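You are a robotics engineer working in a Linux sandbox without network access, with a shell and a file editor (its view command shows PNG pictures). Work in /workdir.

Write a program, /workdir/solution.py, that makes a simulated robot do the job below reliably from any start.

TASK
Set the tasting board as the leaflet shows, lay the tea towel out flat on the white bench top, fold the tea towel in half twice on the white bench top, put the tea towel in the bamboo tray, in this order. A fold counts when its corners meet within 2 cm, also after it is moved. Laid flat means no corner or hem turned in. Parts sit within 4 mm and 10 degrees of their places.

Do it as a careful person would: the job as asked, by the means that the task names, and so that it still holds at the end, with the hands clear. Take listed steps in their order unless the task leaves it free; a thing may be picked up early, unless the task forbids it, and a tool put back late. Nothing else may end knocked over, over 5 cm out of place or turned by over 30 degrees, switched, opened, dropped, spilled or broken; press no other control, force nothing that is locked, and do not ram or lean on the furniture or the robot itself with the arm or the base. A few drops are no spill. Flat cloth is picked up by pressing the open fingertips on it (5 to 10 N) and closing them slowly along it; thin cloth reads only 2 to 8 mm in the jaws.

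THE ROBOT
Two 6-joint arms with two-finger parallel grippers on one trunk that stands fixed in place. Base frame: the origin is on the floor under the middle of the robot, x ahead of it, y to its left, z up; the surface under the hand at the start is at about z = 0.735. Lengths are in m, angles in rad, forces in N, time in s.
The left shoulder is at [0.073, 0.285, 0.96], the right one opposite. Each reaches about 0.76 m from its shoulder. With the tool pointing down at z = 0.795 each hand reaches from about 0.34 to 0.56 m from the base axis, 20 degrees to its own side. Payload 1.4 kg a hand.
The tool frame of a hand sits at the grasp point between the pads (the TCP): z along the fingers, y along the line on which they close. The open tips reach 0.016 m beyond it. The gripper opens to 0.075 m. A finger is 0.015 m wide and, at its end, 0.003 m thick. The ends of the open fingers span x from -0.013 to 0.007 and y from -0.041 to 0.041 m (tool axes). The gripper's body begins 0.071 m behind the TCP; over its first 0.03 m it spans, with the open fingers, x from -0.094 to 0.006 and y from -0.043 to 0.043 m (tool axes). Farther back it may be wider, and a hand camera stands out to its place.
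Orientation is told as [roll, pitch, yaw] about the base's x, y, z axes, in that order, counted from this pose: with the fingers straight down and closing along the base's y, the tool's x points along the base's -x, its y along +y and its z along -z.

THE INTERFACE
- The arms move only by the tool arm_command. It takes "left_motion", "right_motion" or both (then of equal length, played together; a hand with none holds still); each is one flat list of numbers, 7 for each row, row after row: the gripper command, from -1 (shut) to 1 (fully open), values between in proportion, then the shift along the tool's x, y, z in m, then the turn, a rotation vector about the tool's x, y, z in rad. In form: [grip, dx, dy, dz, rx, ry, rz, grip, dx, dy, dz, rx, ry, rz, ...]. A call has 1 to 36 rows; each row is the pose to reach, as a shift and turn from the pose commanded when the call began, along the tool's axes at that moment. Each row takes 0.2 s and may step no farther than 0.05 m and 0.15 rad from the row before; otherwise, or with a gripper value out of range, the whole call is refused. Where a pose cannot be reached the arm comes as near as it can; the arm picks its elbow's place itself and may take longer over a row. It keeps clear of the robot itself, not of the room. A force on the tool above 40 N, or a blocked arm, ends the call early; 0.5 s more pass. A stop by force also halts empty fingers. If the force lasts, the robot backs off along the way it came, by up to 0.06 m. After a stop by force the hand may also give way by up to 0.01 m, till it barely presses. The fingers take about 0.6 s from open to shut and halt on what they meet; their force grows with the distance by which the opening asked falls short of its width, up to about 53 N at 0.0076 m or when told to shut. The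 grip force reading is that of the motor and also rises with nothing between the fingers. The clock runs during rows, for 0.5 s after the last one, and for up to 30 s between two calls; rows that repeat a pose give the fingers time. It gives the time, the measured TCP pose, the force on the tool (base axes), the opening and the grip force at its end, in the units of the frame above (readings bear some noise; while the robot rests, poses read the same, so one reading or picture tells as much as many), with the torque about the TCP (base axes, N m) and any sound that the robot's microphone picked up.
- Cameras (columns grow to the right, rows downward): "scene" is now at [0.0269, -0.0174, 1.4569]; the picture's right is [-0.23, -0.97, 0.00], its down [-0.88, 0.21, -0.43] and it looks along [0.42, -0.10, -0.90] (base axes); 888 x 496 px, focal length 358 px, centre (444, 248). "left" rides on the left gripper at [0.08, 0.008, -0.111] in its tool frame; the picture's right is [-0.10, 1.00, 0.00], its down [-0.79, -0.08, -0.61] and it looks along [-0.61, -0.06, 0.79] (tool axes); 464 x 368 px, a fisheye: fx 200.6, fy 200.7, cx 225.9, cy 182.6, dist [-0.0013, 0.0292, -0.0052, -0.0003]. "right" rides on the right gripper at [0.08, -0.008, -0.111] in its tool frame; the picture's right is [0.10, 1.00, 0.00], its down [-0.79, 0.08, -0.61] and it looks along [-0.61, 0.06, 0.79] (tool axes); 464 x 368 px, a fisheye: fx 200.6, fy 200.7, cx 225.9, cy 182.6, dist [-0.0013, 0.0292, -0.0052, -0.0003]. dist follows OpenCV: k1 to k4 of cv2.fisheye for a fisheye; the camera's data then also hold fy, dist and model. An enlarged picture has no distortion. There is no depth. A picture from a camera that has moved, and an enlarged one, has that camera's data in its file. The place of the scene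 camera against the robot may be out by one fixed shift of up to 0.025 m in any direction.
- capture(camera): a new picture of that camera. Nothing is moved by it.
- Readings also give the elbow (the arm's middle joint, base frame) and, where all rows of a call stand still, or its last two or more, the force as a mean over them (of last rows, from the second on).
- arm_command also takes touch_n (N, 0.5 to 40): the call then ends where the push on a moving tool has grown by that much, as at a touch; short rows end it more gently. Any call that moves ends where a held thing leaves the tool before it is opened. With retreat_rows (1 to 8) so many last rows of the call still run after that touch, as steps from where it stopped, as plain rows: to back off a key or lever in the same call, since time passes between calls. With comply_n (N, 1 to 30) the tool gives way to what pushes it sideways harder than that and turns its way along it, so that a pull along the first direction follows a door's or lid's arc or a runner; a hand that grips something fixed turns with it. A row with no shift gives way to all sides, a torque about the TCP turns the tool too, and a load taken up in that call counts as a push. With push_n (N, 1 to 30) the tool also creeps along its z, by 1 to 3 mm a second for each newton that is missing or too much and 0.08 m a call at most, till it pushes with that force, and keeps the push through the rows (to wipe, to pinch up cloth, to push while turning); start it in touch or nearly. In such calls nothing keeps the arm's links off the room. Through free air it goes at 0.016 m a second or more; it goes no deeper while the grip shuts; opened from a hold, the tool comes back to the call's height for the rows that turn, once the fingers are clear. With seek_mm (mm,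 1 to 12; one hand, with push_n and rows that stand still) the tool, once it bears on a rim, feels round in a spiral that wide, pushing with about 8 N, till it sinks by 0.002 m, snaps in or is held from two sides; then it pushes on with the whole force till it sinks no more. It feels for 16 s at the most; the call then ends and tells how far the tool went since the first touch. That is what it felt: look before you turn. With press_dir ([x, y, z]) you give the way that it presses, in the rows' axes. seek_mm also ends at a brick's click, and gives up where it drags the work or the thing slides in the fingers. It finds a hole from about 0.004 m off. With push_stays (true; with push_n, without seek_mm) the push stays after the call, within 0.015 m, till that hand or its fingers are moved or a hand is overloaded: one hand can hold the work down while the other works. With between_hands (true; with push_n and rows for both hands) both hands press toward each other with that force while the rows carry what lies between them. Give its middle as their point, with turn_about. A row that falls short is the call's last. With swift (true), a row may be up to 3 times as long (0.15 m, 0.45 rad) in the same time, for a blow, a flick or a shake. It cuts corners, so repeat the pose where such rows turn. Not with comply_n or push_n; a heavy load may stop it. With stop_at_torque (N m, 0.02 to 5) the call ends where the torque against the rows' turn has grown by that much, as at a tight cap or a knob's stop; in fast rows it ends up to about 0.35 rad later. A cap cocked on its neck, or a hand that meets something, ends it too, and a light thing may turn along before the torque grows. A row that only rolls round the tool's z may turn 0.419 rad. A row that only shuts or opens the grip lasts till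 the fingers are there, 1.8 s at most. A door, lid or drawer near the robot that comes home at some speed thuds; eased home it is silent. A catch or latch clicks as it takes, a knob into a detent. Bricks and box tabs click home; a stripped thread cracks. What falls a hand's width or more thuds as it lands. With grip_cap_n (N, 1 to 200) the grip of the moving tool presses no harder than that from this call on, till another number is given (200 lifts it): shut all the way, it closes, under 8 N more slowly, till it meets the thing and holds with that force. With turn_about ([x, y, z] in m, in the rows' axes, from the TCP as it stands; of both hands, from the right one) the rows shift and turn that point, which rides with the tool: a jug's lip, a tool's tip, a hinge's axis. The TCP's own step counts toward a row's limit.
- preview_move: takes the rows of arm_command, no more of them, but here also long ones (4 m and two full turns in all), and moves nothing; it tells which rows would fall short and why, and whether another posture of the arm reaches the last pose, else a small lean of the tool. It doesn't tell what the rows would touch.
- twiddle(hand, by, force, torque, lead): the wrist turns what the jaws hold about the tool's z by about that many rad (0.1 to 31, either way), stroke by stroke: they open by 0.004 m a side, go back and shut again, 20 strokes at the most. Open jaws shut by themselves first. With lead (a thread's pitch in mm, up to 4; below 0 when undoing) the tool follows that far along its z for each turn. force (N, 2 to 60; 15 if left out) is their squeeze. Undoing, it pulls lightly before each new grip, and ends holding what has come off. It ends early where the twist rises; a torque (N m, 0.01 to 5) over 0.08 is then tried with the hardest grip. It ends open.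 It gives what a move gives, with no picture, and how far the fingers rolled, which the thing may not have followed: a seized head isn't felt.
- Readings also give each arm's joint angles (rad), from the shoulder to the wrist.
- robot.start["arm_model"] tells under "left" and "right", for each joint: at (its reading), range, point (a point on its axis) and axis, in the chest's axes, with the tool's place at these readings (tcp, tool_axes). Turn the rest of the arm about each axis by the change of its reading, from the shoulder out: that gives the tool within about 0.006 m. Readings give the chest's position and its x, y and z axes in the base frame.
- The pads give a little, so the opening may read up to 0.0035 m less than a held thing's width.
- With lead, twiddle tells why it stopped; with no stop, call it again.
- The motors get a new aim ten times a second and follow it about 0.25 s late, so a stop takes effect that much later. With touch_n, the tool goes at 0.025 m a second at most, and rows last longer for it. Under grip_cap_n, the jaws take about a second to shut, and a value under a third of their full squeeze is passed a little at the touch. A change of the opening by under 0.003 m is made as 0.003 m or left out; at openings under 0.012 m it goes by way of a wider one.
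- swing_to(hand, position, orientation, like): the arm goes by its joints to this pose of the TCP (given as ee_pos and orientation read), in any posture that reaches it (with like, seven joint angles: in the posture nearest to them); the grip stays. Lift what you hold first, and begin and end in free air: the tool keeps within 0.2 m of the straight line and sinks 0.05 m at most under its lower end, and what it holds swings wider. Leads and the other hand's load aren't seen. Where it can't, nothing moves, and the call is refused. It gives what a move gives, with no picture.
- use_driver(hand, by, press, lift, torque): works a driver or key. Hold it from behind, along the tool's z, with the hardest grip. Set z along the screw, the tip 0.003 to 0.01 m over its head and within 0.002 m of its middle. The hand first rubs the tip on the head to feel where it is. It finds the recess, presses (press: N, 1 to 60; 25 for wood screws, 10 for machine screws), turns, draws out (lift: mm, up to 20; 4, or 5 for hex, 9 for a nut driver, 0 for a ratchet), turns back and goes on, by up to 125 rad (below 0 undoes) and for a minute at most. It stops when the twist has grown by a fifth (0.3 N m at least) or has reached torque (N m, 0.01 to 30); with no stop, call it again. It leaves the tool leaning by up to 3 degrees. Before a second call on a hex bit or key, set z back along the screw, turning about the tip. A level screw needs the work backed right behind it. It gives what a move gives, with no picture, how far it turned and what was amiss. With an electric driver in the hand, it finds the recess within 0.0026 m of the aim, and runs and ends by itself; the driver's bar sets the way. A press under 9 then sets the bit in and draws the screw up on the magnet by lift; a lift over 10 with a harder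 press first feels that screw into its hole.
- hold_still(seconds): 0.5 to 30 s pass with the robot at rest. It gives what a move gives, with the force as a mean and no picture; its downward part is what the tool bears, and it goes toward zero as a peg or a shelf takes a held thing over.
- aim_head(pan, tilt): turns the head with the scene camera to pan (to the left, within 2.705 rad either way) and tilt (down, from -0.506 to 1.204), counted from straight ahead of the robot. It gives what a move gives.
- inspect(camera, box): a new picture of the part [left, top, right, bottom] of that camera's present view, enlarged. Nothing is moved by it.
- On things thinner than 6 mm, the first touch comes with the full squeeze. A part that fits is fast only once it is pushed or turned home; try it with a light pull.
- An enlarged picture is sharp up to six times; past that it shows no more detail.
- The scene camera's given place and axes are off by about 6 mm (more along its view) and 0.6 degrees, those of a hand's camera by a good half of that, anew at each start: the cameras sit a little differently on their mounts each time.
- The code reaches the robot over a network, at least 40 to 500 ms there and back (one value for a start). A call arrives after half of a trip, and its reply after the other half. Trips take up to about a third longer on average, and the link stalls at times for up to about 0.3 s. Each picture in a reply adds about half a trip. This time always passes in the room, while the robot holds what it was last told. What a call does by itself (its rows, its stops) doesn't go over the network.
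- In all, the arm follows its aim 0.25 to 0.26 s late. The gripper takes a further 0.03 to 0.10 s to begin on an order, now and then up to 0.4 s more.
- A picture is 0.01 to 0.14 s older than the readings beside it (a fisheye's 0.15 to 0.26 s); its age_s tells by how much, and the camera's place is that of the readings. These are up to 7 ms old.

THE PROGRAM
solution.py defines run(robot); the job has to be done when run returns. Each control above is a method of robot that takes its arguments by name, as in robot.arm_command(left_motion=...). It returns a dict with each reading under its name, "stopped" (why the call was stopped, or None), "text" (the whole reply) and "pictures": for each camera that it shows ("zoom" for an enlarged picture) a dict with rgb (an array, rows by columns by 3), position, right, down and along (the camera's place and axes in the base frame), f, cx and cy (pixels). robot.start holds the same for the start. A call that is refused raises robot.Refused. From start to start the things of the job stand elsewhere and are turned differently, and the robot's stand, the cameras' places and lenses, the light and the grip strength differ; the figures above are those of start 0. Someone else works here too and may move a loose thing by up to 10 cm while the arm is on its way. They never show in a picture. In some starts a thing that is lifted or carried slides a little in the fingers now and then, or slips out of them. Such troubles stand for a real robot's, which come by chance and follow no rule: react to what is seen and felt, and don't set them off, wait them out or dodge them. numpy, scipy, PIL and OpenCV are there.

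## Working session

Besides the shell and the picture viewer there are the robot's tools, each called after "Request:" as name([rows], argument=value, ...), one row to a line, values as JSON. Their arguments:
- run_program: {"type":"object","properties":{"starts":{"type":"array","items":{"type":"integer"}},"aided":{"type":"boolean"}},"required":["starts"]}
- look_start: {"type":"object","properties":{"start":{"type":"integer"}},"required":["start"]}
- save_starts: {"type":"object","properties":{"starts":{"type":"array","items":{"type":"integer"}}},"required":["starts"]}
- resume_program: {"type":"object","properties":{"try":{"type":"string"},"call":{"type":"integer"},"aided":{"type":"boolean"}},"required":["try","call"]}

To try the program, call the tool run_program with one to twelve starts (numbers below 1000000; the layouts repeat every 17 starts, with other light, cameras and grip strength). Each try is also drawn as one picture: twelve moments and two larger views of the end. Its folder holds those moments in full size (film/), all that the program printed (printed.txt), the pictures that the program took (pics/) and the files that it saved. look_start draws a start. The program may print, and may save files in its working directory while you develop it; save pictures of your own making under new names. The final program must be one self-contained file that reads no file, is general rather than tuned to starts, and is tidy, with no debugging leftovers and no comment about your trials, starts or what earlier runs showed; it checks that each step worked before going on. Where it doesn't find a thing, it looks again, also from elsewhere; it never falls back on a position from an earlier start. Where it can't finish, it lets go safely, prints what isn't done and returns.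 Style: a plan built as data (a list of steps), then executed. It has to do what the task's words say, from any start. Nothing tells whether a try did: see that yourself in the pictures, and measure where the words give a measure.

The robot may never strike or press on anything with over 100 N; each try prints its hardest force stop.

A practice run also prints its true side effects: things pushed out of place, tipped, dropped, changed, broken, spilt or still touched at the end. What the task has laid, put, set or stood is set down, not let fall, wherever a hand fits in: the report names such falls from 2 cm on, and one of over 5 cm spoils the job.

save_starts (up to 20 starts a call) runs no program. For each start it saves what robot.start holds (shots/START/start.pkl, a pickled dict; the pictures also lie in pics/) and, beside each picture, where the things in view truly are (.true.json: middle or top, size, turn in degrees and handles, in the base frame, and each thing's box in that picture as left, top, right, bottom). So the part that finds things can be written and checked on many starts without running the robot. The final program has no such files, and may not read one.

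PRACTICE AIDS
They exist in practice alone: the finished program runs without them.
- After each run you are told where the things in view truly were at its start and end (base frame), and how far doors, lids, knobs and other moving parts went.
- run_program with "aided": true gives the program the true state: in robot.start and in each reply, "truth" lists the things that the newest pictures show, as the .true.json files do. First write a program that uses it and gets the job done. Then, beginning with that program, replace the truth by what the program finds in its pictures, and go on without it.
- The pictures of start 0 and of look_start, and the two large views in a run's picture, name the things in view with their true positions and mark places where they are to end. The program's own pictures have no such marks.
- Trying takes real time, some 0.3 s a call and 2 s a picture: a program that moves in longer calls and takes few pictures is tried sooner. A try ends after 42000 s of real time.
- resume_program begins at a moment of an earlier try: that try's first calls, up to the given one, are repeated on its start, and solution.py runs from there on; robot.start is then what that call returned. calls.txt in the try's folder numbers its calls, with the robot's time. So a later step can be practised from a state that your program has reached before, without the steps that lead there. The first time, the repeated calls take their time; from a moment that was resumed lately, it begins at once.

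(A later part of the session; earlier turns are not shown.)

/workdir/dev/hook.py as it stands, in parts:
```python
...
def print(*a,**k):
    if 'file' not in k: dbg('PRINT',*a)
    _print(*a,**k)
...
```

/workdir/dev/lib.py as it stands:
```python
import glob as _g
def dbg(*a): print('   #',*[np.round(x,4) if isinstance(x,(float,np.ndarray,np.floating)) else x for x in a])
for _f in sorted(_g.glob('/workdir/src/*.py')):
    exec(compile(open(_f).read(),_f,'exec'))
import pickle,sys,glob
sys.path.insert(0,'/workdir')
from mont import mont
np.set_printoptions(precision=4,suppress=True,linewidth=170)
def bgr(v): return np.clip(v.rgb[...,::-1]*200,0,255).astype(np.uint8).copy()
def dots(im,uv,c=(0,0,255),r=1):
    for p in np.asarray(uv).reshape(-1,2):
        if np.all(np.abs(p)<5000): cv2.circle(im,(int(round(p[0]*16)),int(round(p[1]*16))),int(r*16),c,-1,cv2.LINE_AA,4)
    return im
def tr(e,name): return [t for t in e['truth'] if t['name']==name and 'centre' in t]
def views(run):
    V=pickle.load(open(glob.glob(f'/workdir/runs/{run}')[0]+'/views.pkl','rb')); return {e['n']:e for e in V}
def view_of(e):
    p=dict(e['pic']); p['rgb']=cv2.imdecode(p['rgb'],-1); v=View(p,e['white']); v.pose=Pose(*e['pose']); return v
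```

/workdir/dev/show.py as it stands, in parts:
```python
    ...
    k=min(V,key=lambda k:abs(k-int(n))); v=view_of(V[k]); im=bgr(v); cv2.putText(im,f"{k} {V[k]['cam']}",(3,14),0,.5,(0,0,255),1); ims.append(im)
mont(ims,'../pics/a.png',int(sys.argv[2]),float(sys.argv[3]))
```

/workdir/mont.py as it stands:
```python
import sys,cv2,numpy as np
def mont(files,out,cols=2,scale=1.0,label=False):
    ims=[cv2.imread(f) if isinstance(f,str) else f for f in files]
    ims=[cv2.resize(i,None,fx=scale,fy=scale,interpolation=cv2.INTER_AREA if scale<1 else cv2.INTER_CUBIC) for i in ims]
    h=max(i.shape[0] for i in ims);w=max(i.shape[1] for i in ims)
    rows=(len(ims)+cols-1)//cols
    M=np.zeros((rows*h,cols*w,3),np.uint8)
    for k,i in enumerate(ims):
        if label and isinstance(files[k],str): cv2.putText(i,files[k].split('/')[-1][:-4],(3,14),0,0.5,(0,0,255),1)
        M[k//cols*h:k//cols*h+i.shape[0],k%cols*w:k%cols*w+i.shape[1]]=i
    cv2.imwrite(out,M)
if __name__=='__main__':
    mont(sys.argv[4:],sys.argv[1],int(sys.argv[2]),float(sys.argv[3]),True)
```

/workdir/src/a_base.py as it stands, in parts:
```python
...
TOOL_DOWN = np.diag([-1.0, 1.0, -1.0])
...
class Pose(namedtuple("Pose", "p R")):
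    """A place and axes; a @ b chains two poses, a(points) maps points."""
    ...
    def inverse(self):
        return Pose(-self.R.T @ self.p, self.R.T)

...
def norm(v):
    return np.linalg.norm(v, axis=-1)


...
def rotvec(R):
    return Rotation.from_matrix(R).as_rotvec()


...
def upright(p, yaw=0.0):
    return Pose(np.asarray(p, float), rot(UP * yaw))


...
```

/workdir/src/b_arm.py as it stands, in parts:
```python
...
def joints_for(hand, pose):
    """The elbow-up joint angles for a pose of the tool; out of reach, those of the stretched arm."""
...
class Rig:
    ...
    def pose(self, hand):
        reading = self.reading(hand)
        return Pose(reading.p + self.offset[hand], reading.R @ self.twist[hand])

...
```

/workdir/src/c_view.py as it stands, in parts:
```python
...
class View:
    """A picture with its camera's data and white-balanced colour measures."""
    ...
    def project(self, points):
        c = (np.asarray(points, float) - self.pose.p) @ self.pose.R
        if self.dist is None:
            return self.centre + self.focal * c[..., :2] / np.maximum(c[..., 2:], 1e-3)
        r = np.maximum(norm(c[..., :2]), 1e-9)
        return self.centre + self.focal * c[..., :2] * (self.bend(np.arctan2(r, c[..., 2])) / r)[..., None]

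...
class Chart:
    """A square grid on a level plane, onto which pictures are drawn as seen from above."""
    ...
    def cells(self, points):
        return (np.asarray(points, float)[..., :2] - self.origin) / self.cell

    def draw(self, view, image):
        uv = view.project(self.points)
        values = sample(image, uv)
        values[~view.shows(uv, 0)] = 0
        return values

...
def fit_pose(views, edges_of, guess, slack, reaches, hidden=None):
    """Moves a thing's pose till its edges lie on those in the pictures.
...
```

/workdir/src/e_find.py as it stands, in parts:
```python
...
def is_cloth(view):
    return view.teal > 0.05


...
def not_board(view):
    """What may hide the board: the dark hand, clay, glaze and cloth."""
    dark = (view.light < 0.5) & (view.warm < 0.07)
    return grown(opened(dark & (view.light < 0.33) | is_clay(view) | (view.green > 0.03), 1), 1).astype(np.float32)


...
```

View /workdir/pics/a.png

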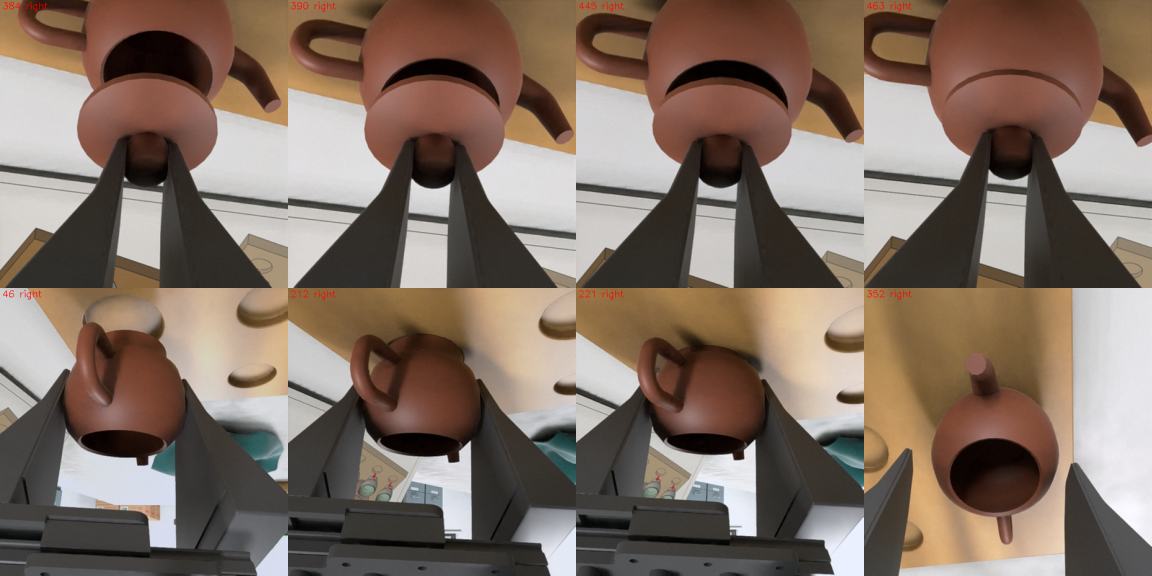

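```bash
cd /workdir/dev; cat > t5.py <<'E'
from lib import *
import json
for s in range(17):
    st=pickle.load(open(f'../shots/{s}/start.pkl','rb'))
    T=json.load(open(glob.glob(f'../shots/{s}/pics/*scene*.true.json')[0]))['things']
    t=[x for x in T if x['name']=='tea towel']
    if not t: continue
    t=t[0]
    v=View(st['pictures']['scene']); ch=Chart(t['centre'],0.25,0.002,0.75)
    m=ch.draw(v,is_cloth(v))>0.5; a=m.sum()*4e-6
    oc=np.array(t['own_corners'])
    print(s,round(a,4),t['lies_open'],round(a/t['lies_open'],3),t['centre'],t['top_z'],np.round(oc-t['centre'],2)[:,:2].tolist(),oc[:,2])
E
python3 t5.py; cat k0.py | head -5; cat rig0.py | sed -n 1,96p | cut -c1-160 | head -60
```

```text
0 0.0198 0.32 0.062 [0.457, -0.099, 0.75] 0.779 [[0.01, 0.12], [-0.04, 0.02], [0.04, -0.1], [0.07, 0.05]] [0.736 0.736 0.736 0.736]
1 0.0232 0.33 0.07 [0.433, -0.137, 0.75] 0.782 [[0.04, 0.11], [-0.03, 0.03], [0.04, -0.08], [0.05, 0.05]] [0.736 0.736 0.736 0.736]
2 0.0243 0.31 0.079 [0.494, 0.007, 0.749] 0.778 [[-0.0, 0.12], [-0.05, 0.02], [0.06, -0.09], [0.05, 0.07]] [0.736 0.736 0.736 0.736]
3 0.0253 0.35 0.072 [0.555, 0.071, 0.749] 0.783 [[0.02, 0.13], [-0.05, 0.02], [0.02, -0.1], [0.06, 0.02]] [0.736 0.736 0.736 0.736]
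4 0.0178 0.31 0.057 [0.461, -0.006, 0.75] 0.785 [[0.03, 0.12], [-0.04, 0.03], [0.01, -0.1], [0.07, 0.02]] [0.736 0.736 0.736 0.736]
5 0.0188 0.3 0.063 [0.467, 0.081, 0.751] 0.783 [[-0.0, 0.12], [-0.05, 0.02], [0.04, -0.1], [0.07, 0.06]] [0.736 0.736 0.736 0.736]
6 0.0232 0.31 0.075 [0.54, -0.087, 0.751] 0.781 [[0.01, 0.12], [-0.05, 0.02], [0.04, -0.1], [0.05, 0.05]] [0.736 0.736 0.736 0.736]
7 0.0258 0.33 0.078 [0.388, -0.131, 0.75] 0.785 [[-0.03, 0.12], [-0.03, 0.01], [0.05, -0.06], [0.05, 0.04]] [0.736 0.736 0.736 0.736]
8 0.0264 0.32 0.082 [0.447, 0.288, 0.749] 0.776 [[-0.09, 0.1], [-0.04, -0.0], [0.1, -0.04], [0.05, 0.09]] [0.736 0.736 0.736 0.736]
9 0.0251 0.31 0.081 [0.492, -0.01, 0.75] 0.786 [[-0.02, 0.12], [-0.05, 0.02], [0.06, -0.07], [0.04, 0.07]] [0.736 0.736 0.736 0.736]
10 0.0243 0.3 0.081 [0.439, 0.057, 0.751] 0.795 [[-0.01, 0.12], [-0.02, 0.01], [0.05, -0.08], [0.05, 0.05]] [0.736 0.736 0.736 0.736]
11 0.0227 0.3 0.076 [0.496, 0.007, 0.751] 0.779 [[-0.0, 0.12], [-0.02, 0.01], [0.05, -0.1], [0.04, 0.06]] [0.736 0.736 0.736 0.736]
12 0.0172 0.28 0.061 [0.457, -0.053, 0.75] 0.787 [[0.01, 0.1], [-0.02, 0.02], [0.04, -0.1], [0.03, 0.06]] [0.736 0.736 0.736 0.74 ]
13 0.0254 0.31 0.082 [0.486, -0.088, 0.75] 0.788 [[-0.03, 0.12], [-0.04, 0.01], [0.07, -0.09], [0.03, 0.05]] [0.736 0.736 0.736 0.736]
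14 0.0114 0.29 0.039 [0.512, -0.002, 0.751] 0.784 [[-0.01, 0.12], [-0.04, 0.01], [0.06, -0.09], [0.06, 0.05]] [0.736 0.736 0.736 0.736]
15 0.0139 0.25 0.056 [0.411, 0.036, 0.751] 0.786 [[0.02, 0.11], [-0.03, 0.03], [0.05, -0.1], [0.08, 0.04]] [0.737 0.736 0.736 0.742]
16 0.0273 0.34 0.08 [0.437, 0.017, 0.75] 0.783 [[-0.04, 0.12], [-0.05, 0.01], [0.08, -0.08], [0.07, 0.07]] [0.736 0.736 0.736 0.736]
import math
import numpy as np
import cv2
from scipy import ndimage, optimize
from scipy.spatial.transform import Rotation
from k0 import *
import pickle,time,re
np.set_printoptions(precision=4,suppress=True,linewidth=160)
def fl(v): return [float(x) for x in v]
class Rig:
    def __init__(s,robot):
        s.robot=robot; s.r=dict(robot.start); s.grip={h:float(np.clip(s.r[h+'_gripper_width']/0.0375-1,-1,1)) for h in SIDE}
        for h in SIDE:
            if s.r[h+'_finger_force']>5: s.grip[h]=-1.0
        s.cmd={h:s.pose(h) for h in SIDE}; s.n=0; s.log=[]; s.mlog=[]; s.t0=time.time()
    def upd(s,r):
        s.r.update(r); return r
    def q(s,h): return np.delete(s.r[h+'_joint angles'],2)
    def pose(s,h): return np.array(s.r[h+'_ee_pos']),from_angles(s.r[h+'_orientation'])
    def note(s,h,kind):
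        s.mlog.append(dict(h=h,kind=kind,cmd=s.cmd[h],pose=s.pose(h),q=s.q(h),F=s.r[h+'_contact_force'],M=s.r[h+'_moment'],w=s.r[h+'_gripper_width'],t=s.r['cloc
    def swing(s,h,p,R):
        q=ik(h,np.array(p,float),R)
        kw={} if q is None else dict(like=fl(np.insert(q,2,0)))
        s.upd(s.robot.swing_to(hand=h,position=fl(p),orientation=fl(to_angles(R)),**kw)); s.cmd[h]=(np.array(p,float),R); s.note(h,'swing')
    def path(s,paths,grips=None,**kw):
        N=len(next(iter(paths.values())))
        for a in range(0,N,36):
            args={}
            for h,P in paths.items():
                p0,R0=s.cmd[h]
                args[h+'_motion']=fl(x for k,(p,R) in list(enumerate(P))[a:a+36] for x in ((grips[h][k] if grips else s.grip[h]),*(R0.T@(np.array(p)-p0)),*rotve
            r=s.upd(s.robot.arm_command(**args,**kw))
            extra=[l for l in r['text'].split('\n') if not re.match(r'(clock|left|right|chest|head)[_ :]',l) or 'short' in l]
            if extra and not r['stopped']: print('   TEXT',extra)
            for h,P in paths.items():
                P=P[a:a+36]
                if r['stopped']:
                    m=re.search(r'row (\d+)',r['stopped']); k=min(int(m.group(1)),len(P))-1 if m else len(P)-1
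                    pa=P[k-1][0] if k else s.cmd[h][0]; pb=P[k][0]; d=np.array(pb)-pa
                    t=(s.pose(h)[0]-pa)@d/max(d@d,1e-12)
                    s.cmd[h]=(pa+t*d,P[k][1])
                else: s.cmd[h]=(np.array(P[-1][0],float),P[-1][1])
                if grips: s.grip[h]=grips[h][min(N,a+36)-1]
                s.note(h,'stop' if r['stopped'] else 'go')
            if r['stopped']: break
        return r
    def go(s,targets,step=0.03,turn=0.12,hold=0,grip=None,rows=1,**kw):
        n=rows
        for h,(p,R) in targets.items():
            p0,R0=s.cmd[h]
            n=max(n,int(np.ceil(np.linalg.norm(np.array(p)-p0)/step)),int(np.ceil(np.linalg.norm(rotvec(R0.T@R))/turn)))
        paths={};grips={}
        T=[min(1,k/n) for k in range(1,n+hold+1)]
        for h,(p,R) in targets.items():
            p0,R0=s.cmd[h]; w=rotvec(R0.T@R)
            g0=s.grip[h]; g=g0 if grip is None else (grip[h] if isinstance(grip,dict) else grip)
            paths[h]=[(p0+t*(np.array(p)-p0),R0@rot(w*t)) for t in T]; grips[h]=[g0+(g-g0)*t for t in T]
        return s.path(paths,grips,**kw)
    def show(s,h,tag=''):
        p,R=s.pose(h);pc,Rc=s.cmd[h]
        print(tag,h,'t',s.r['clock'],'real',int(time.time()-s.t0),'p',p,'lag',np.round((p-pc)*1e3,1),np.round(np.degrees(rotvec(R@Rc.T)),1),'F',s.r[h+'_contact_
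    def cap(s,c):
        r=s.robot.capture(camera=c); s.truth=r.get('truth'); return s.keep(r['pictures'][c],c)
    def zoom(s,c,box):
```

```bash
cd /workdir/dev; sed -n 60,96p rig0.py | cut -c1-200; cat collect1.py | cut -c1-220; sed -n '/def run/,$p' ../runs/006_start9/solution.py | cut -c1-200 | head -70
```

```text
    def zoom(s,c,box):
        r=s.robot.inspect(camera=c,box=fl(box)); s.truth=r.get('truth'); return s.keep(r['pictures']['zoom'],c)
    def keep(s,p,c):
        s.log.append(dict(pic=p,cam=c,truth=s.truth,state={k:v for k,v in s.r.items() if k not in('pictures','text','truth','arm_model')})); return p
    def save(s): pickle.dump(s.log,open('log.pkl','wb')); pickle.dump(s.mlog,open('mlog.pkl','wb'))
    def thing(s,name): return [t for t in s.truth if t['name']==name]
def project(pic,P):
    d=np.asarray(P,float)-pic['position']; x,y,z=d@pic['right'],d@pic['down'],d@pic['along']
    if pic.get('model')=='fisheye':
        r=np.hypot(x,y)+1e-12; t=np.arctan2(r,z); k=pic['dist']; td=t*(1+k[0]*t**2+k[1]*t**4+k[2]*t**6+k[3]*t**8)
        return np.stack([pic['cx']+pic['f']*td*x/r,pic['cy']+pic['fy']*td*y/r],-1)
    return np.stack([pic['cx']+pic['f']*x/z,pic['cy']+pic['f']*y/z],-1)
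def box(pic,P,m,mz=None):
    mz=m if mz is None else mz
    P=np.asarray(P,float); uv=project(pic,P+np.array([[m,0,0],[-m,0,0],[0,m,0],[0,-m,0],[0,0,mz],[0,0,-mz]]))
    h,w=pic['rgb'].shape[:2]
    return [max(0,uv[:,0].min()),max(0,uv[:,1].min()),min(w,uv[:,0].max()),min(h,uv[:,1].max())]
def towel(g,tag=''):
    t=g.thing('tea towel')
    if not t: print(tag,'towel not seen'); return None
    t=t[0]; C=np.array(t['own_corners'])
    print(tag,'open',t.get('lies_open'),'top',t['top_z'],t['own_corners'],'sides',np.round(np.linalg.norm(C-np.roll(C,-1,0),axis=1),3)); return C
KP=np.array([80,80,80,10,10,10.])
def pressed(h,p,R,F):
    q=ik(h,p,R); J=fk(h,q,True); return fk(h,q+J[:3].T@np.array(F)/KP)
def pinch(g,spots,w=0.03,F=7,rows=2):
    """spots: hand -> (P, R)"""
    gr=w/0.0375-1
    g.go({h:(np.r_[P[:2],0.79],R) for h,(P,R) in spots.items()},grip=gr)
    g.go({h:(np.r_[P[:2],0.747],R) for h,(P,R) in spots.items()},step=0.015)
    for h in spots: g.show(h,'near')
    g.go({h:pressed(h,np.r_[P[:2],0.752],R,[0,0,-F]) for h,(P,R) in spots.items()},step=0.01)
    for h in spots: g.show(h,'press')
    g.go({h:g.cmd[h] for h in spots},rows=rows,grip=-1)
    for h in spots: g.show(h,'shut')
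    g.go({h:(np.r_[P[:2],0.80],R) for h,(P,R) in spots.items()})
    for h in spots: g.show(h,'up')
import sys; sys.path.insert(0,'/workdir/dev')
from rig0 import *
import io,contextlib
def run(robot):
    g=Rig(robot)
    with open('out.txt','w') as f, contextlib.redirect_stdout(f):
        try: main(g,robot)
        finally: g.save()
def main(g,robot):
    rng=np.random.default_rng(int(abs(g.r['left_ee_pos'][0])*1e4))
    g.upd(robot.aim_head(pan=0,tilt=1.05))
    g.swing('left',[0.06,0.56,0.97],tool_axes(1.5))
    g.swing('right',[0.06,-0.56,0.97],tool_axes(-1.5))
    p=g.cap('scene'); T=list(g.truth)
    for t in T:
        m={'tea towel':0.15,'tasting board':0.14,'bamboo tray':0.16,'clay teapot':0.06,'teapot lid':0.06,'tasting cup':0.06}.get(t['name'])
        if m and 'centre' in t:
            try: g.zoom('scene',box(p,t['centre'],m,0.02))
            except robot.Refused as e: print(e)
    B=np.array([t for t in T if t['name']=='tasting board'][0]['centre'])
    h='right' if B[1]<0 else 'left'; S=np.array([0.06,0.3*SIDE[h],0]); d=B-S; az=np.arctan2(d[1],d[0])
    first=True
    for k in range(40):
        R=tool_axes(az+rng.uniform(-0.8,0.8),rng.uniform(0.05,0.6)); P=np.r_[B[:2]+rng.uniform(-0.05,0.05,2),rng.uniform(0.82,0.87)]
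        q=ik(h,P,R)
        if q is None or q[2]<0.7 or (q>HIGH-0.05).any() or (q<LOW+0.05).any(): continue
        if first: g.swing(h,np.r_[0.75*P[:2]+0.25*S[:2],0.92],R); first=False
        g.go({h:(P,R)}); g.show(h)
        pic=g.cap(h); g.zoom(h,box(pic,B,0.12,0.01))
        for j in range(4):
            g.go({h:(g.cmd[h][0]+rng.normal(0,0.003,3),R)})
        if len(g.log)>16: break
def run(robot):
    g=Rig(robot)
    try: main(g,robot)
    finally: g.save()
def main(g,robot):
    g.upd(robot.aim_head(pan=0,tilt=1.0))
    g.swing('left',[0.35,0.40,0.90],tool_axes(0))
    g.swing('right',[0.32,-0.35,0.90],tool_axes(0))
    p=g.cap('scene'); C=towel(g)
    bench=np.array(g.thing('white bench top')[0]['top']); y0=bench[1]+0.02; x0=bench[0]-0.34
    B=box(p,[x0+0.22,y0,0.74],0.2,0.01)
    g.zoom('scene',B)
    c=C[3]; R=tool_axes(0.5,0.45)
    g.go({'right':(np.r_[c[:2],0.86],R)})
    pinch(g,{'right':(c+[0.004,-0.008,0],R)},w=0.03)
    g.zoom('right',[150,90,300,240])
    g.go({'right':(np.array([c[0]-0.05,c[1]-0.08,0.86]),R)}); g.zoom('scene',B); C=towel(g)
    c=C[0]; R=tool_axes(-0.4,0.2)
    g.go({'left':(np.r_[c[:2],0.86],R)})
    pinch(g,{'left':(c+[0,-0.008,0],R)},w=0.03)
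    g.zoom('left',[150,90,300,240])
    RL,RR=tool_axes(-0.5,0.7),tool_axes(0.5,0.7)
    x=x0+0.30
    g.go({'left':([x,y0+0.09,1.0],RL),'right':([x,y0-0.09,1.0],RR)}); g.zoom('scene',[294,50,594,300]); towel(g)
    g.go({'left':([x,y0+0.16,1.0],RL),'right':([x,y0-0.16,1.0],RR)},step=0.005,touch_n=3); g.show('left','taut'); g.show('right','taut'); g.zoom('scene',[294,50,594,300]); towel(g)
    yl,yr=g.pose('left')[0][1]-0.003,g.pose('right')[0][1]+0.003
    g.go({'left':([x,yl,0.96],RL),'right':([x,yr,0.96],RR)})
    RL,RR=tool_axes(-0.4,0.5),tool_axes(0.4,0.5)
    g.go({'left':([x0+0.12,yl,0.775],RL),'right':([x0+0.12,yr,0.775],RR)},step=0.02)
    g.go({'left':([x0+0.08,yl,0.748],RL),'right':([x0+0.08,yr,0.748],RR)},step=0.02);g.show('left','laid'); g.zoom('scene',B); towel(g)
    g.go({h:g.cmd[h] for h in SIDE},grip=-0.2)
    g.go({h:(g.cmd[h][0]+[-0.02,0,0.05],g.cmd[h][1]) for h in SIDE})
    g.go({'left':([0.35,0.40,0.90],tool_axes(0)),'right':([0.32,-0.35,0.90],tool_axes(0))},step=0.045); g.zoom('scene',B); towel(g); g.show('left','end')
```

```bash
cd /workdir/dev; cat > t6.py <<'E'
from lib import *
ims=[]
for s in (17,19,22,27,30,33):
    L=pickle.load(open(f'../runs/008_start{s}/log.pkl','rb'))
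    t=tr(L[0],'tea towel')[0]; c=np.array(t['centre'])
    v0=View(L[0]['pic'])
    vs=[View(e['pic'],v0.white) for e in L[1:] if e['cam']=='scene']
    v=min(vs,key=lambda v:norm(v.project(c)-v.centre*0-v.size/2))
    ch=Chart(c,0.16,0.0008)
    im=np.clip(ch.draw(v,v.rgb)[...,::-1]*300,0,255).astype(np.uint8)
    for k,p in enumerate(t['own_corners']):
        dots(im,ch.cells(p),r=2); cv2.putText(im,str(k),tuple(int(x)+4 for x in ch.cells(p)),0,.5,(0,0,255),1)
    ims.append(np.ascontiguousarray(im.transpose(1,0,2)[::-1,::-1]))
mont(ims,'../pics/a.png',3,1.0)
E
python3 t6.py
```

```text
Traceback (most recent call last):
  File "/workdir/dev/t6.py", line 5, in <module>
    t=tr(L[0],'tea towel')[0]; c=np.array(t['centre'])
         ~^^^
IndexError: list index out of range
```

```bash
cd /workdir/dev; sed -i "s/    t=tr(L\[0\],'tea towel')\[0\]; c=np.array(t\['centre'\])/    t=[x for e in L for x in e['truth'] if x['name']=='tea towel' and 'own_corners' in x]\n    if not t: print(s,'none'); continue\n    t=t[0]; c=np.array(t['centre'])/; s/dots(im,ch.cells(p),r=2); cv2.putText.*/dots(im,ch.cells(p),r=2+k)/" t6.py; python3 t6.py
```

```text
33 none
```

View /workdir/pics/a.png

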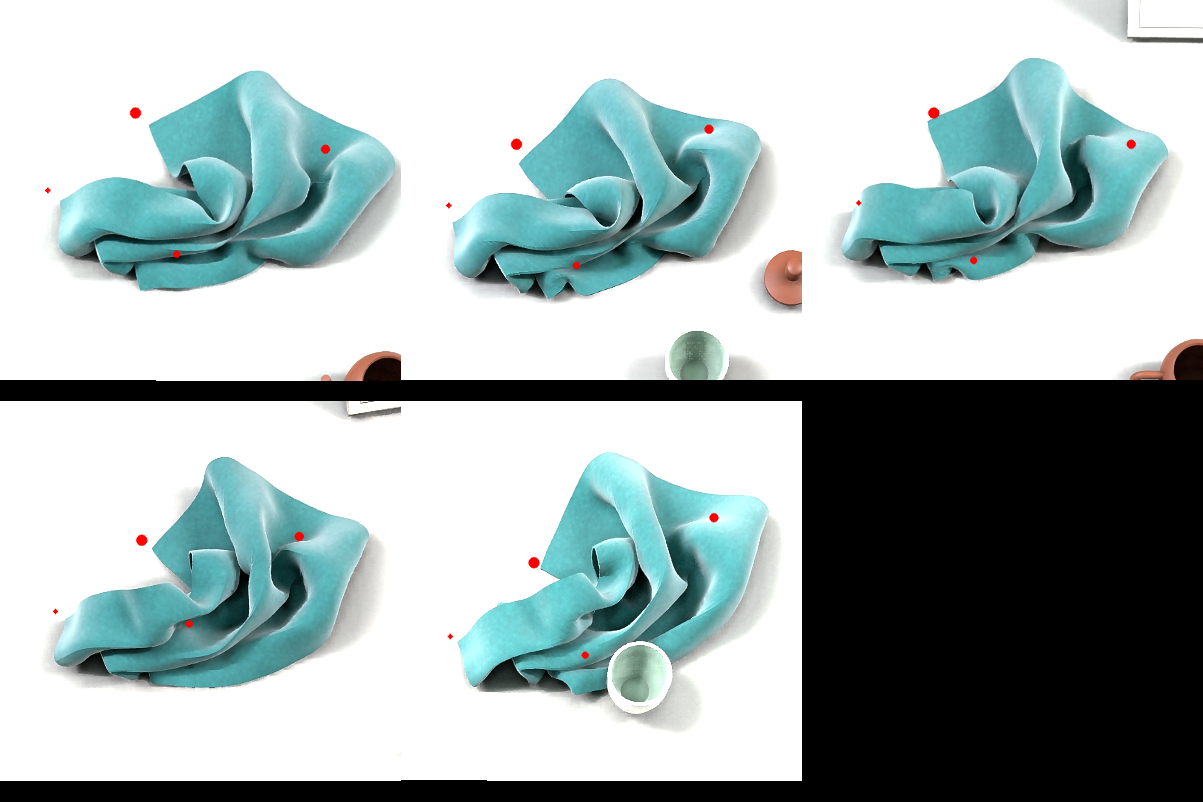

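```bash
cd /workdir/dev; cat > t7.py <<'E'
from lib import *
import re
V=views('009*')
# board pose by survey lines
surv=[(int(l.split()[0]),[float(x) for x in re.findall(r'-?\d+\.\d+',l.split('survey')[1])[:4]]) for l in open('../runs/009_start3/dbg.txt') if ' survey ' in l]
D=[]
for k,e in V.items():
    if e['cam']!='right' or e['pic'].get('model')!='fisheye': continue
    b=[s for n,s in surv if n<k][-1]; board=upright(b[:3],np.radians(b[3]))
    v=view_of(e); hid=[not_board(v)]
    out=[]
    for R in ([0.02,0.012,0.006,0.003,0.002,0.001],[0.006,0.003,0.002,0.001]):
        out.append(fit_pose([v],board_edges,board,[0.012,0.012,0.008,0.04,0.04,0.08],R,hid))
    f=max(out,key=lambda f:f.share)
    if k in(51,99,149): print(k,[o.share for o in out])
    if f.share<0.7: continue
    tool=(board@f.pose.inverse())@Pose(*e['tools']['right'])
    st=e['state']; rd=Pose(np.array(st['right_ee_pos']),Rotation.from_euler('xyz',st['right_orientation']).as_matrix()@TOOL_DOWN)
    D.append((k,rd,tool,np.array(st['right_contact_force']),np.array(st['right_moment'])))
pickle.dump([(k,tuple(a),tuple(b),F,M) for k,a,b,F,M in D],open('d7.pkl','wb'))
for k,rd,tool,F,M in D[::2]:
    q=joints_for('right',rd)
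    print(k,np.round(q,1),'e',np.round((tool.p-rd.p)*1e3,1),np.round(np.degrees(rotvec(tool.R@rd.R.T)),1),'dq',np.round(np.degrees(joints_for('right',tool)-q),1))
E
python3 t7.py
```

```text
51 [np.float64(0.24731182795698925), np.float64(0.8835978835978836)]
99 [np.float64(0.2598870056497175), np.float64(0.8850574712643678)]
149 [np.float64(0.2681564245810056), np.float64(0.9011627906976745)]
25 [ 0.5  0.4  2.   0.4  1.2 -0.7] e [3.3 1.9 5.8] [ 1.3  1.5 -3.1] dq [-0.5  0.2 -1.6  1.2 -0.8  3.2]
34 [ 0.5  0.6  2.   0.2  1.3 -0.7] e [1.6 0.6 4.6] [ 1.7  1.1 -3.1] dq [-0.7 -0.5 -0.2  0.  -1.   3.1]
51 [ 0.   1.1  0.9  0.9  1.2 -1.1] e [ 5.4 -0.9  5.4] [ 2.6  0.3 -3. ] dq [-0.8  0.8 -2.5  0.7 -2.   3. ]
93 [ 0.   1.1  0.9  0.9  1.2 -1.1] e [ 5.7 -2.8  6.1] [ 2.6  0.2 -3.2] dq [-1.1  0.6 -2.2  0.5 -2.1  2.9]
125 [-0.3  1.   0.9  1.1  1.1 -1.5] e [ 7.8 -3.5  7.3] [ 2.8 -0.2 -3.2] dq [-0.9  3.1 -7.3  3.7 -2.5  2.8]
143 [ 0.   1.1  0.9  1.   1.2 -1.1] e [ 6.2 -2.   6.2] [ 2.6  0.1 -3.3] dq [-1.   0.8 -2.7  0.6 -2.1  3. ]
154 [-0.3  1.1  0.9  1.1  1.2 -1.5] e [16.7  5.4  8.7] [ 2.3 -0.4 -1. ] dq [  0.4   5.6 -12.8   6.9  -2.2   1.7]
179 [-0.3  1.1  0.8  1.1  1.1 -1.5] e [ 6.6 -3.6  6.4] [ 2.6 -0.5 -3.6] dq [-1.   1.6 -4.2  1.5 -2.4  3.1]
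197 [ 0.   1.   1.2  0.6  1.2 -0.8] e [ 5.6 -1.7  5. ] [ 2.9  0.1 -3. ] dq [-1.   0.5 -1.7  0.2 -2.   3. ]
211 [-0.   1.   1.2  0.6  1.2 -0.8] e [7.1 0.7 4.9] [ 2.9  0.1 -2.4] dq [-0.7  1.  -2.6  0.7 -2.1  2.8]
220 [ 0.   1.   1.2  0.6  1.2 -0.8] e [ 7.8 -2.   6.3] [ 2.9 -0.1 -2.8] dq [-1.   0.8 -2.6  0.7 -2.1  2.9]
228 [-0.   1.   1.2  0.5  1.2 -0.8] e [7.9 1.6 5.6] [ 3.  -0.  -2.3] dq [-0.7  1.  -2.8  0.9 -2.2  2.8]
236 [ 0.   1.   1.3  0.5  1.3 -0.8] e [10.4  2.4  5.2] [ 3.1 -0.1 -1.8] dq [-0.6  1.6 -4.   1.5 -2.4  2.3]
244 [ 0.   1.   1.2  0.6  1.3 -0.8] e [12.1  5.9  6. ] [ 3.  -0.2 -1.4] dq [-0.3  2.2 -5.3  2.3 -2.4  2.1]
275 [-0.4  0.9  1.3  1.   1.6  1.5] e [10.3 -3.5  5.2] [ 2.7 -2.1 -3.9] dq [-1.1  0.9 -2.3  0.7 -3.3  2.8]
291 [-0.   1.1  0.8  1.2  1.6  1.9] e [11.4 -3.4  6.9] [ 2.5 -0.7 -4.1] dq [-1.1  2.4 -5.9  2.9 -2.5  3. ]
304 [-0.   1.1  0.9  1.1  1.6  1.9] e [11.1 -3.9  6.5] [ 2.5 -0.6 -4.2] dq [-1.1  2.  -5.1  2.5 -2.5  3.1]
318 [-0.   1.1  0.9  1.1  1.6  1.9] e [11.7 -2.7  7. ] [ 2.5 -0.6 -4.1] dq [-1.   2.3 -5.8  3.  -2.5  3.1]
332 [-0.   1.1  0.9  1.1  1.6  1.9] e [11.5 -1.4  6.3] [ 2.4 -0.5 -4. ] dq [-0.8  2.5 -6.   3.1 -2.5  3.2]
346 [-0.   1.1  0.9  1.1  1.6  1.9] e [11.7 -2.   6.3] [ 2.4 -0.6 -4. ] dq [-0.9  2.5 -6.   3.1 -2.4  3.1]
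366 [-0.3  0.3  2.2  0.4  1.5 -0.2] e [3.7 3.6 5.9] [ 2.3 -1.9 -3.7] dq [-0.6 -1.3  0.4 -0.6 -1.8  3.7]
383 [ 0.1  1.1  0.7  1.1  1.6 -0. ] e [ 6.7 -0.1  4.8] [ 2.8 -1.2 -3.5] dq [-0.9  0.8 -2.5  0.6 -2.   3.1]
395 [-0.2  1.1  0.6  1.3  1.6 -0.3] e [7.9 1.1 5.3] [ 1.6 -1.4 -3.9] dq [-0.6  3.  -7.4  3.4 -1.8  3.4]
419 [-0.3  0.9  1.3  0.6  1.6  0. ] e [8.4 2.2 5.5] [ 2.9 -1.7 -2.9] dq [-0.5  0.5 -2.2  1.  -2.2  3.4]
431 [ 0.1  0.9  1.1  0.8  1.6 -0. ] e [6.  0.3 5.1] [ 3.  -1.  -3.1] dq [-0.9  0.2 -1.4  0.1 -1.8  3.2]
444 [ 0.1  1.   0.9  1.   1.6 -0. ] e [6.8 2.6 4.6] [ 2.8 -0.9 -3.1] dq [-0.6  0.9 -2.7  0.9 -1.9  3.2]
458 [ 0.1  1.1  0.8  1.   1.6 -0. ] e [6.8 1.9 4.4] [ 2.7 -0.9 -3.2] dq [-0.7  1.  -2.9  0.9 -1.8  3.2]
467 [-0.3  0.9  1.2  0.8  1.5 -0.3] e [6.4 0.6 6. ] [ 2.6 -1.3 -3.1] dq [-0.6  0.6 -2.5  1.1 -1.9  3.3]
491 [-0.3  0.9  1.3  0.5  1.6  0. ] e [7.7 0.  5.8] [ 2.9 -1.8 -3.1] dq [-0.8  0.4 -2.1  0.9 -2.1  3.4]
503 [ 0.1  0.9  1.1  0.8  1.6 -0. ] e [5.8 0.3 4.9] [ 3.  -1.  -3.1] dq [-0.9  0.1 -1.2  0.  -1.9  3.1]
515 [ 0.1  1.1  0.7  1.1  1.6 -0. ] e [6.8 2.7 4. ] [ 2.7 -1.  -3.2] dq [-0.6  1.4 -3.7  1.3 -1.9  3.1]
526 [ 0.1  1.   1.   0.8  1.6 -0. ] e [6.8 0.  4.4] [ 2.9 -0.9 -3.3] dq [-0.9  0.6 -2.1  0.5 -2.   3.2]
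568 [ 0.1  1.2  0.6  1.4  1.6 -1.8] e [ 7.1 -2.8  2.4] [ 2.4 -0.3 -4.1] dq [ -1.1   8.9 -18.7   9.3  -2.5   2.9]
581 [ 0.1  1.1  0.8  1.3  1.6 -1.8] e [ 6.5 -1.7  2.3] [ 2.5 -0.5 -3.9] dq [-1.   3.1 -6.9  3.1 -2.4  2.9]
593 [ 0.5  0.6  1.6  0.9  1.6 -1.5] e [ 5.8 -0.8  0.9] [ 1.9  0.4 -4. ] dq [-1.3  1.  -2.4  0.9 -1.9  2.7]
617 [ 0.4  0.5  2.   0.2  1.6 -0.1] e [4.2 1.7 4.2] [ 2.8  0.1 -3. ] dq [-1.  -0.4 -0.4 -0.1 -1.7  2.8]
630 [ 0.1  0.9  1.1  0.8  1.6 -0. ] e [6.  2.1 5.3] [ 2.9 -1.  -2.8] dq [-0.6  0.2 -1.5  0.1 -1.8  3.1]
643 [ 0.1  0.9  1.   0.8  1.6 -0. ] e [6.4 1.8 4.7] [ 2.9 -0.9 -3.1] dq [-0.7  0.5 -1.8  0.4 -1.9  3.2]
654 [ 0.1  1.   1.1  0.8  1.6 -0. ] e [ 6.9 -0.   4.7] [ 3.  -0.9 -3.1] dq [-0.9  0.6 -2.   0.5 -2.   3.1]
679 [-0.3  0.9  1.2  0.7  1.6  0. ] e [7.8 2.4 6.2] [ 2.7 -1.8 -2.8] dq [-0.4  0.4 -2.   0.8 -2.   3.3]
687 [-0.3  0.9  1.3  0.5  1.6  0. ] e [ 7.6 -0.7  5.6] [ 2.9 -1.7 -3. ] dq [-0.8  0.4 -2.1  1.  -2.2  3.2]
703 [ 0.1  0.9  1.1  0.8  1.6 -0. ] e [6.8 2.3 5.1] [ 2.9 -1.  -2.9] dq [-0.6  0.5 -1.9  0.4 -1.9  3.1]
716 [-0.3  1.1  0.6  1.2  1.6 -0.3] e [7.3 1.1 6.3] [ 2.  -1.5 -3.7] dq [-0.5  2.5 -6.4  2.9 -1.8  3.4]
```

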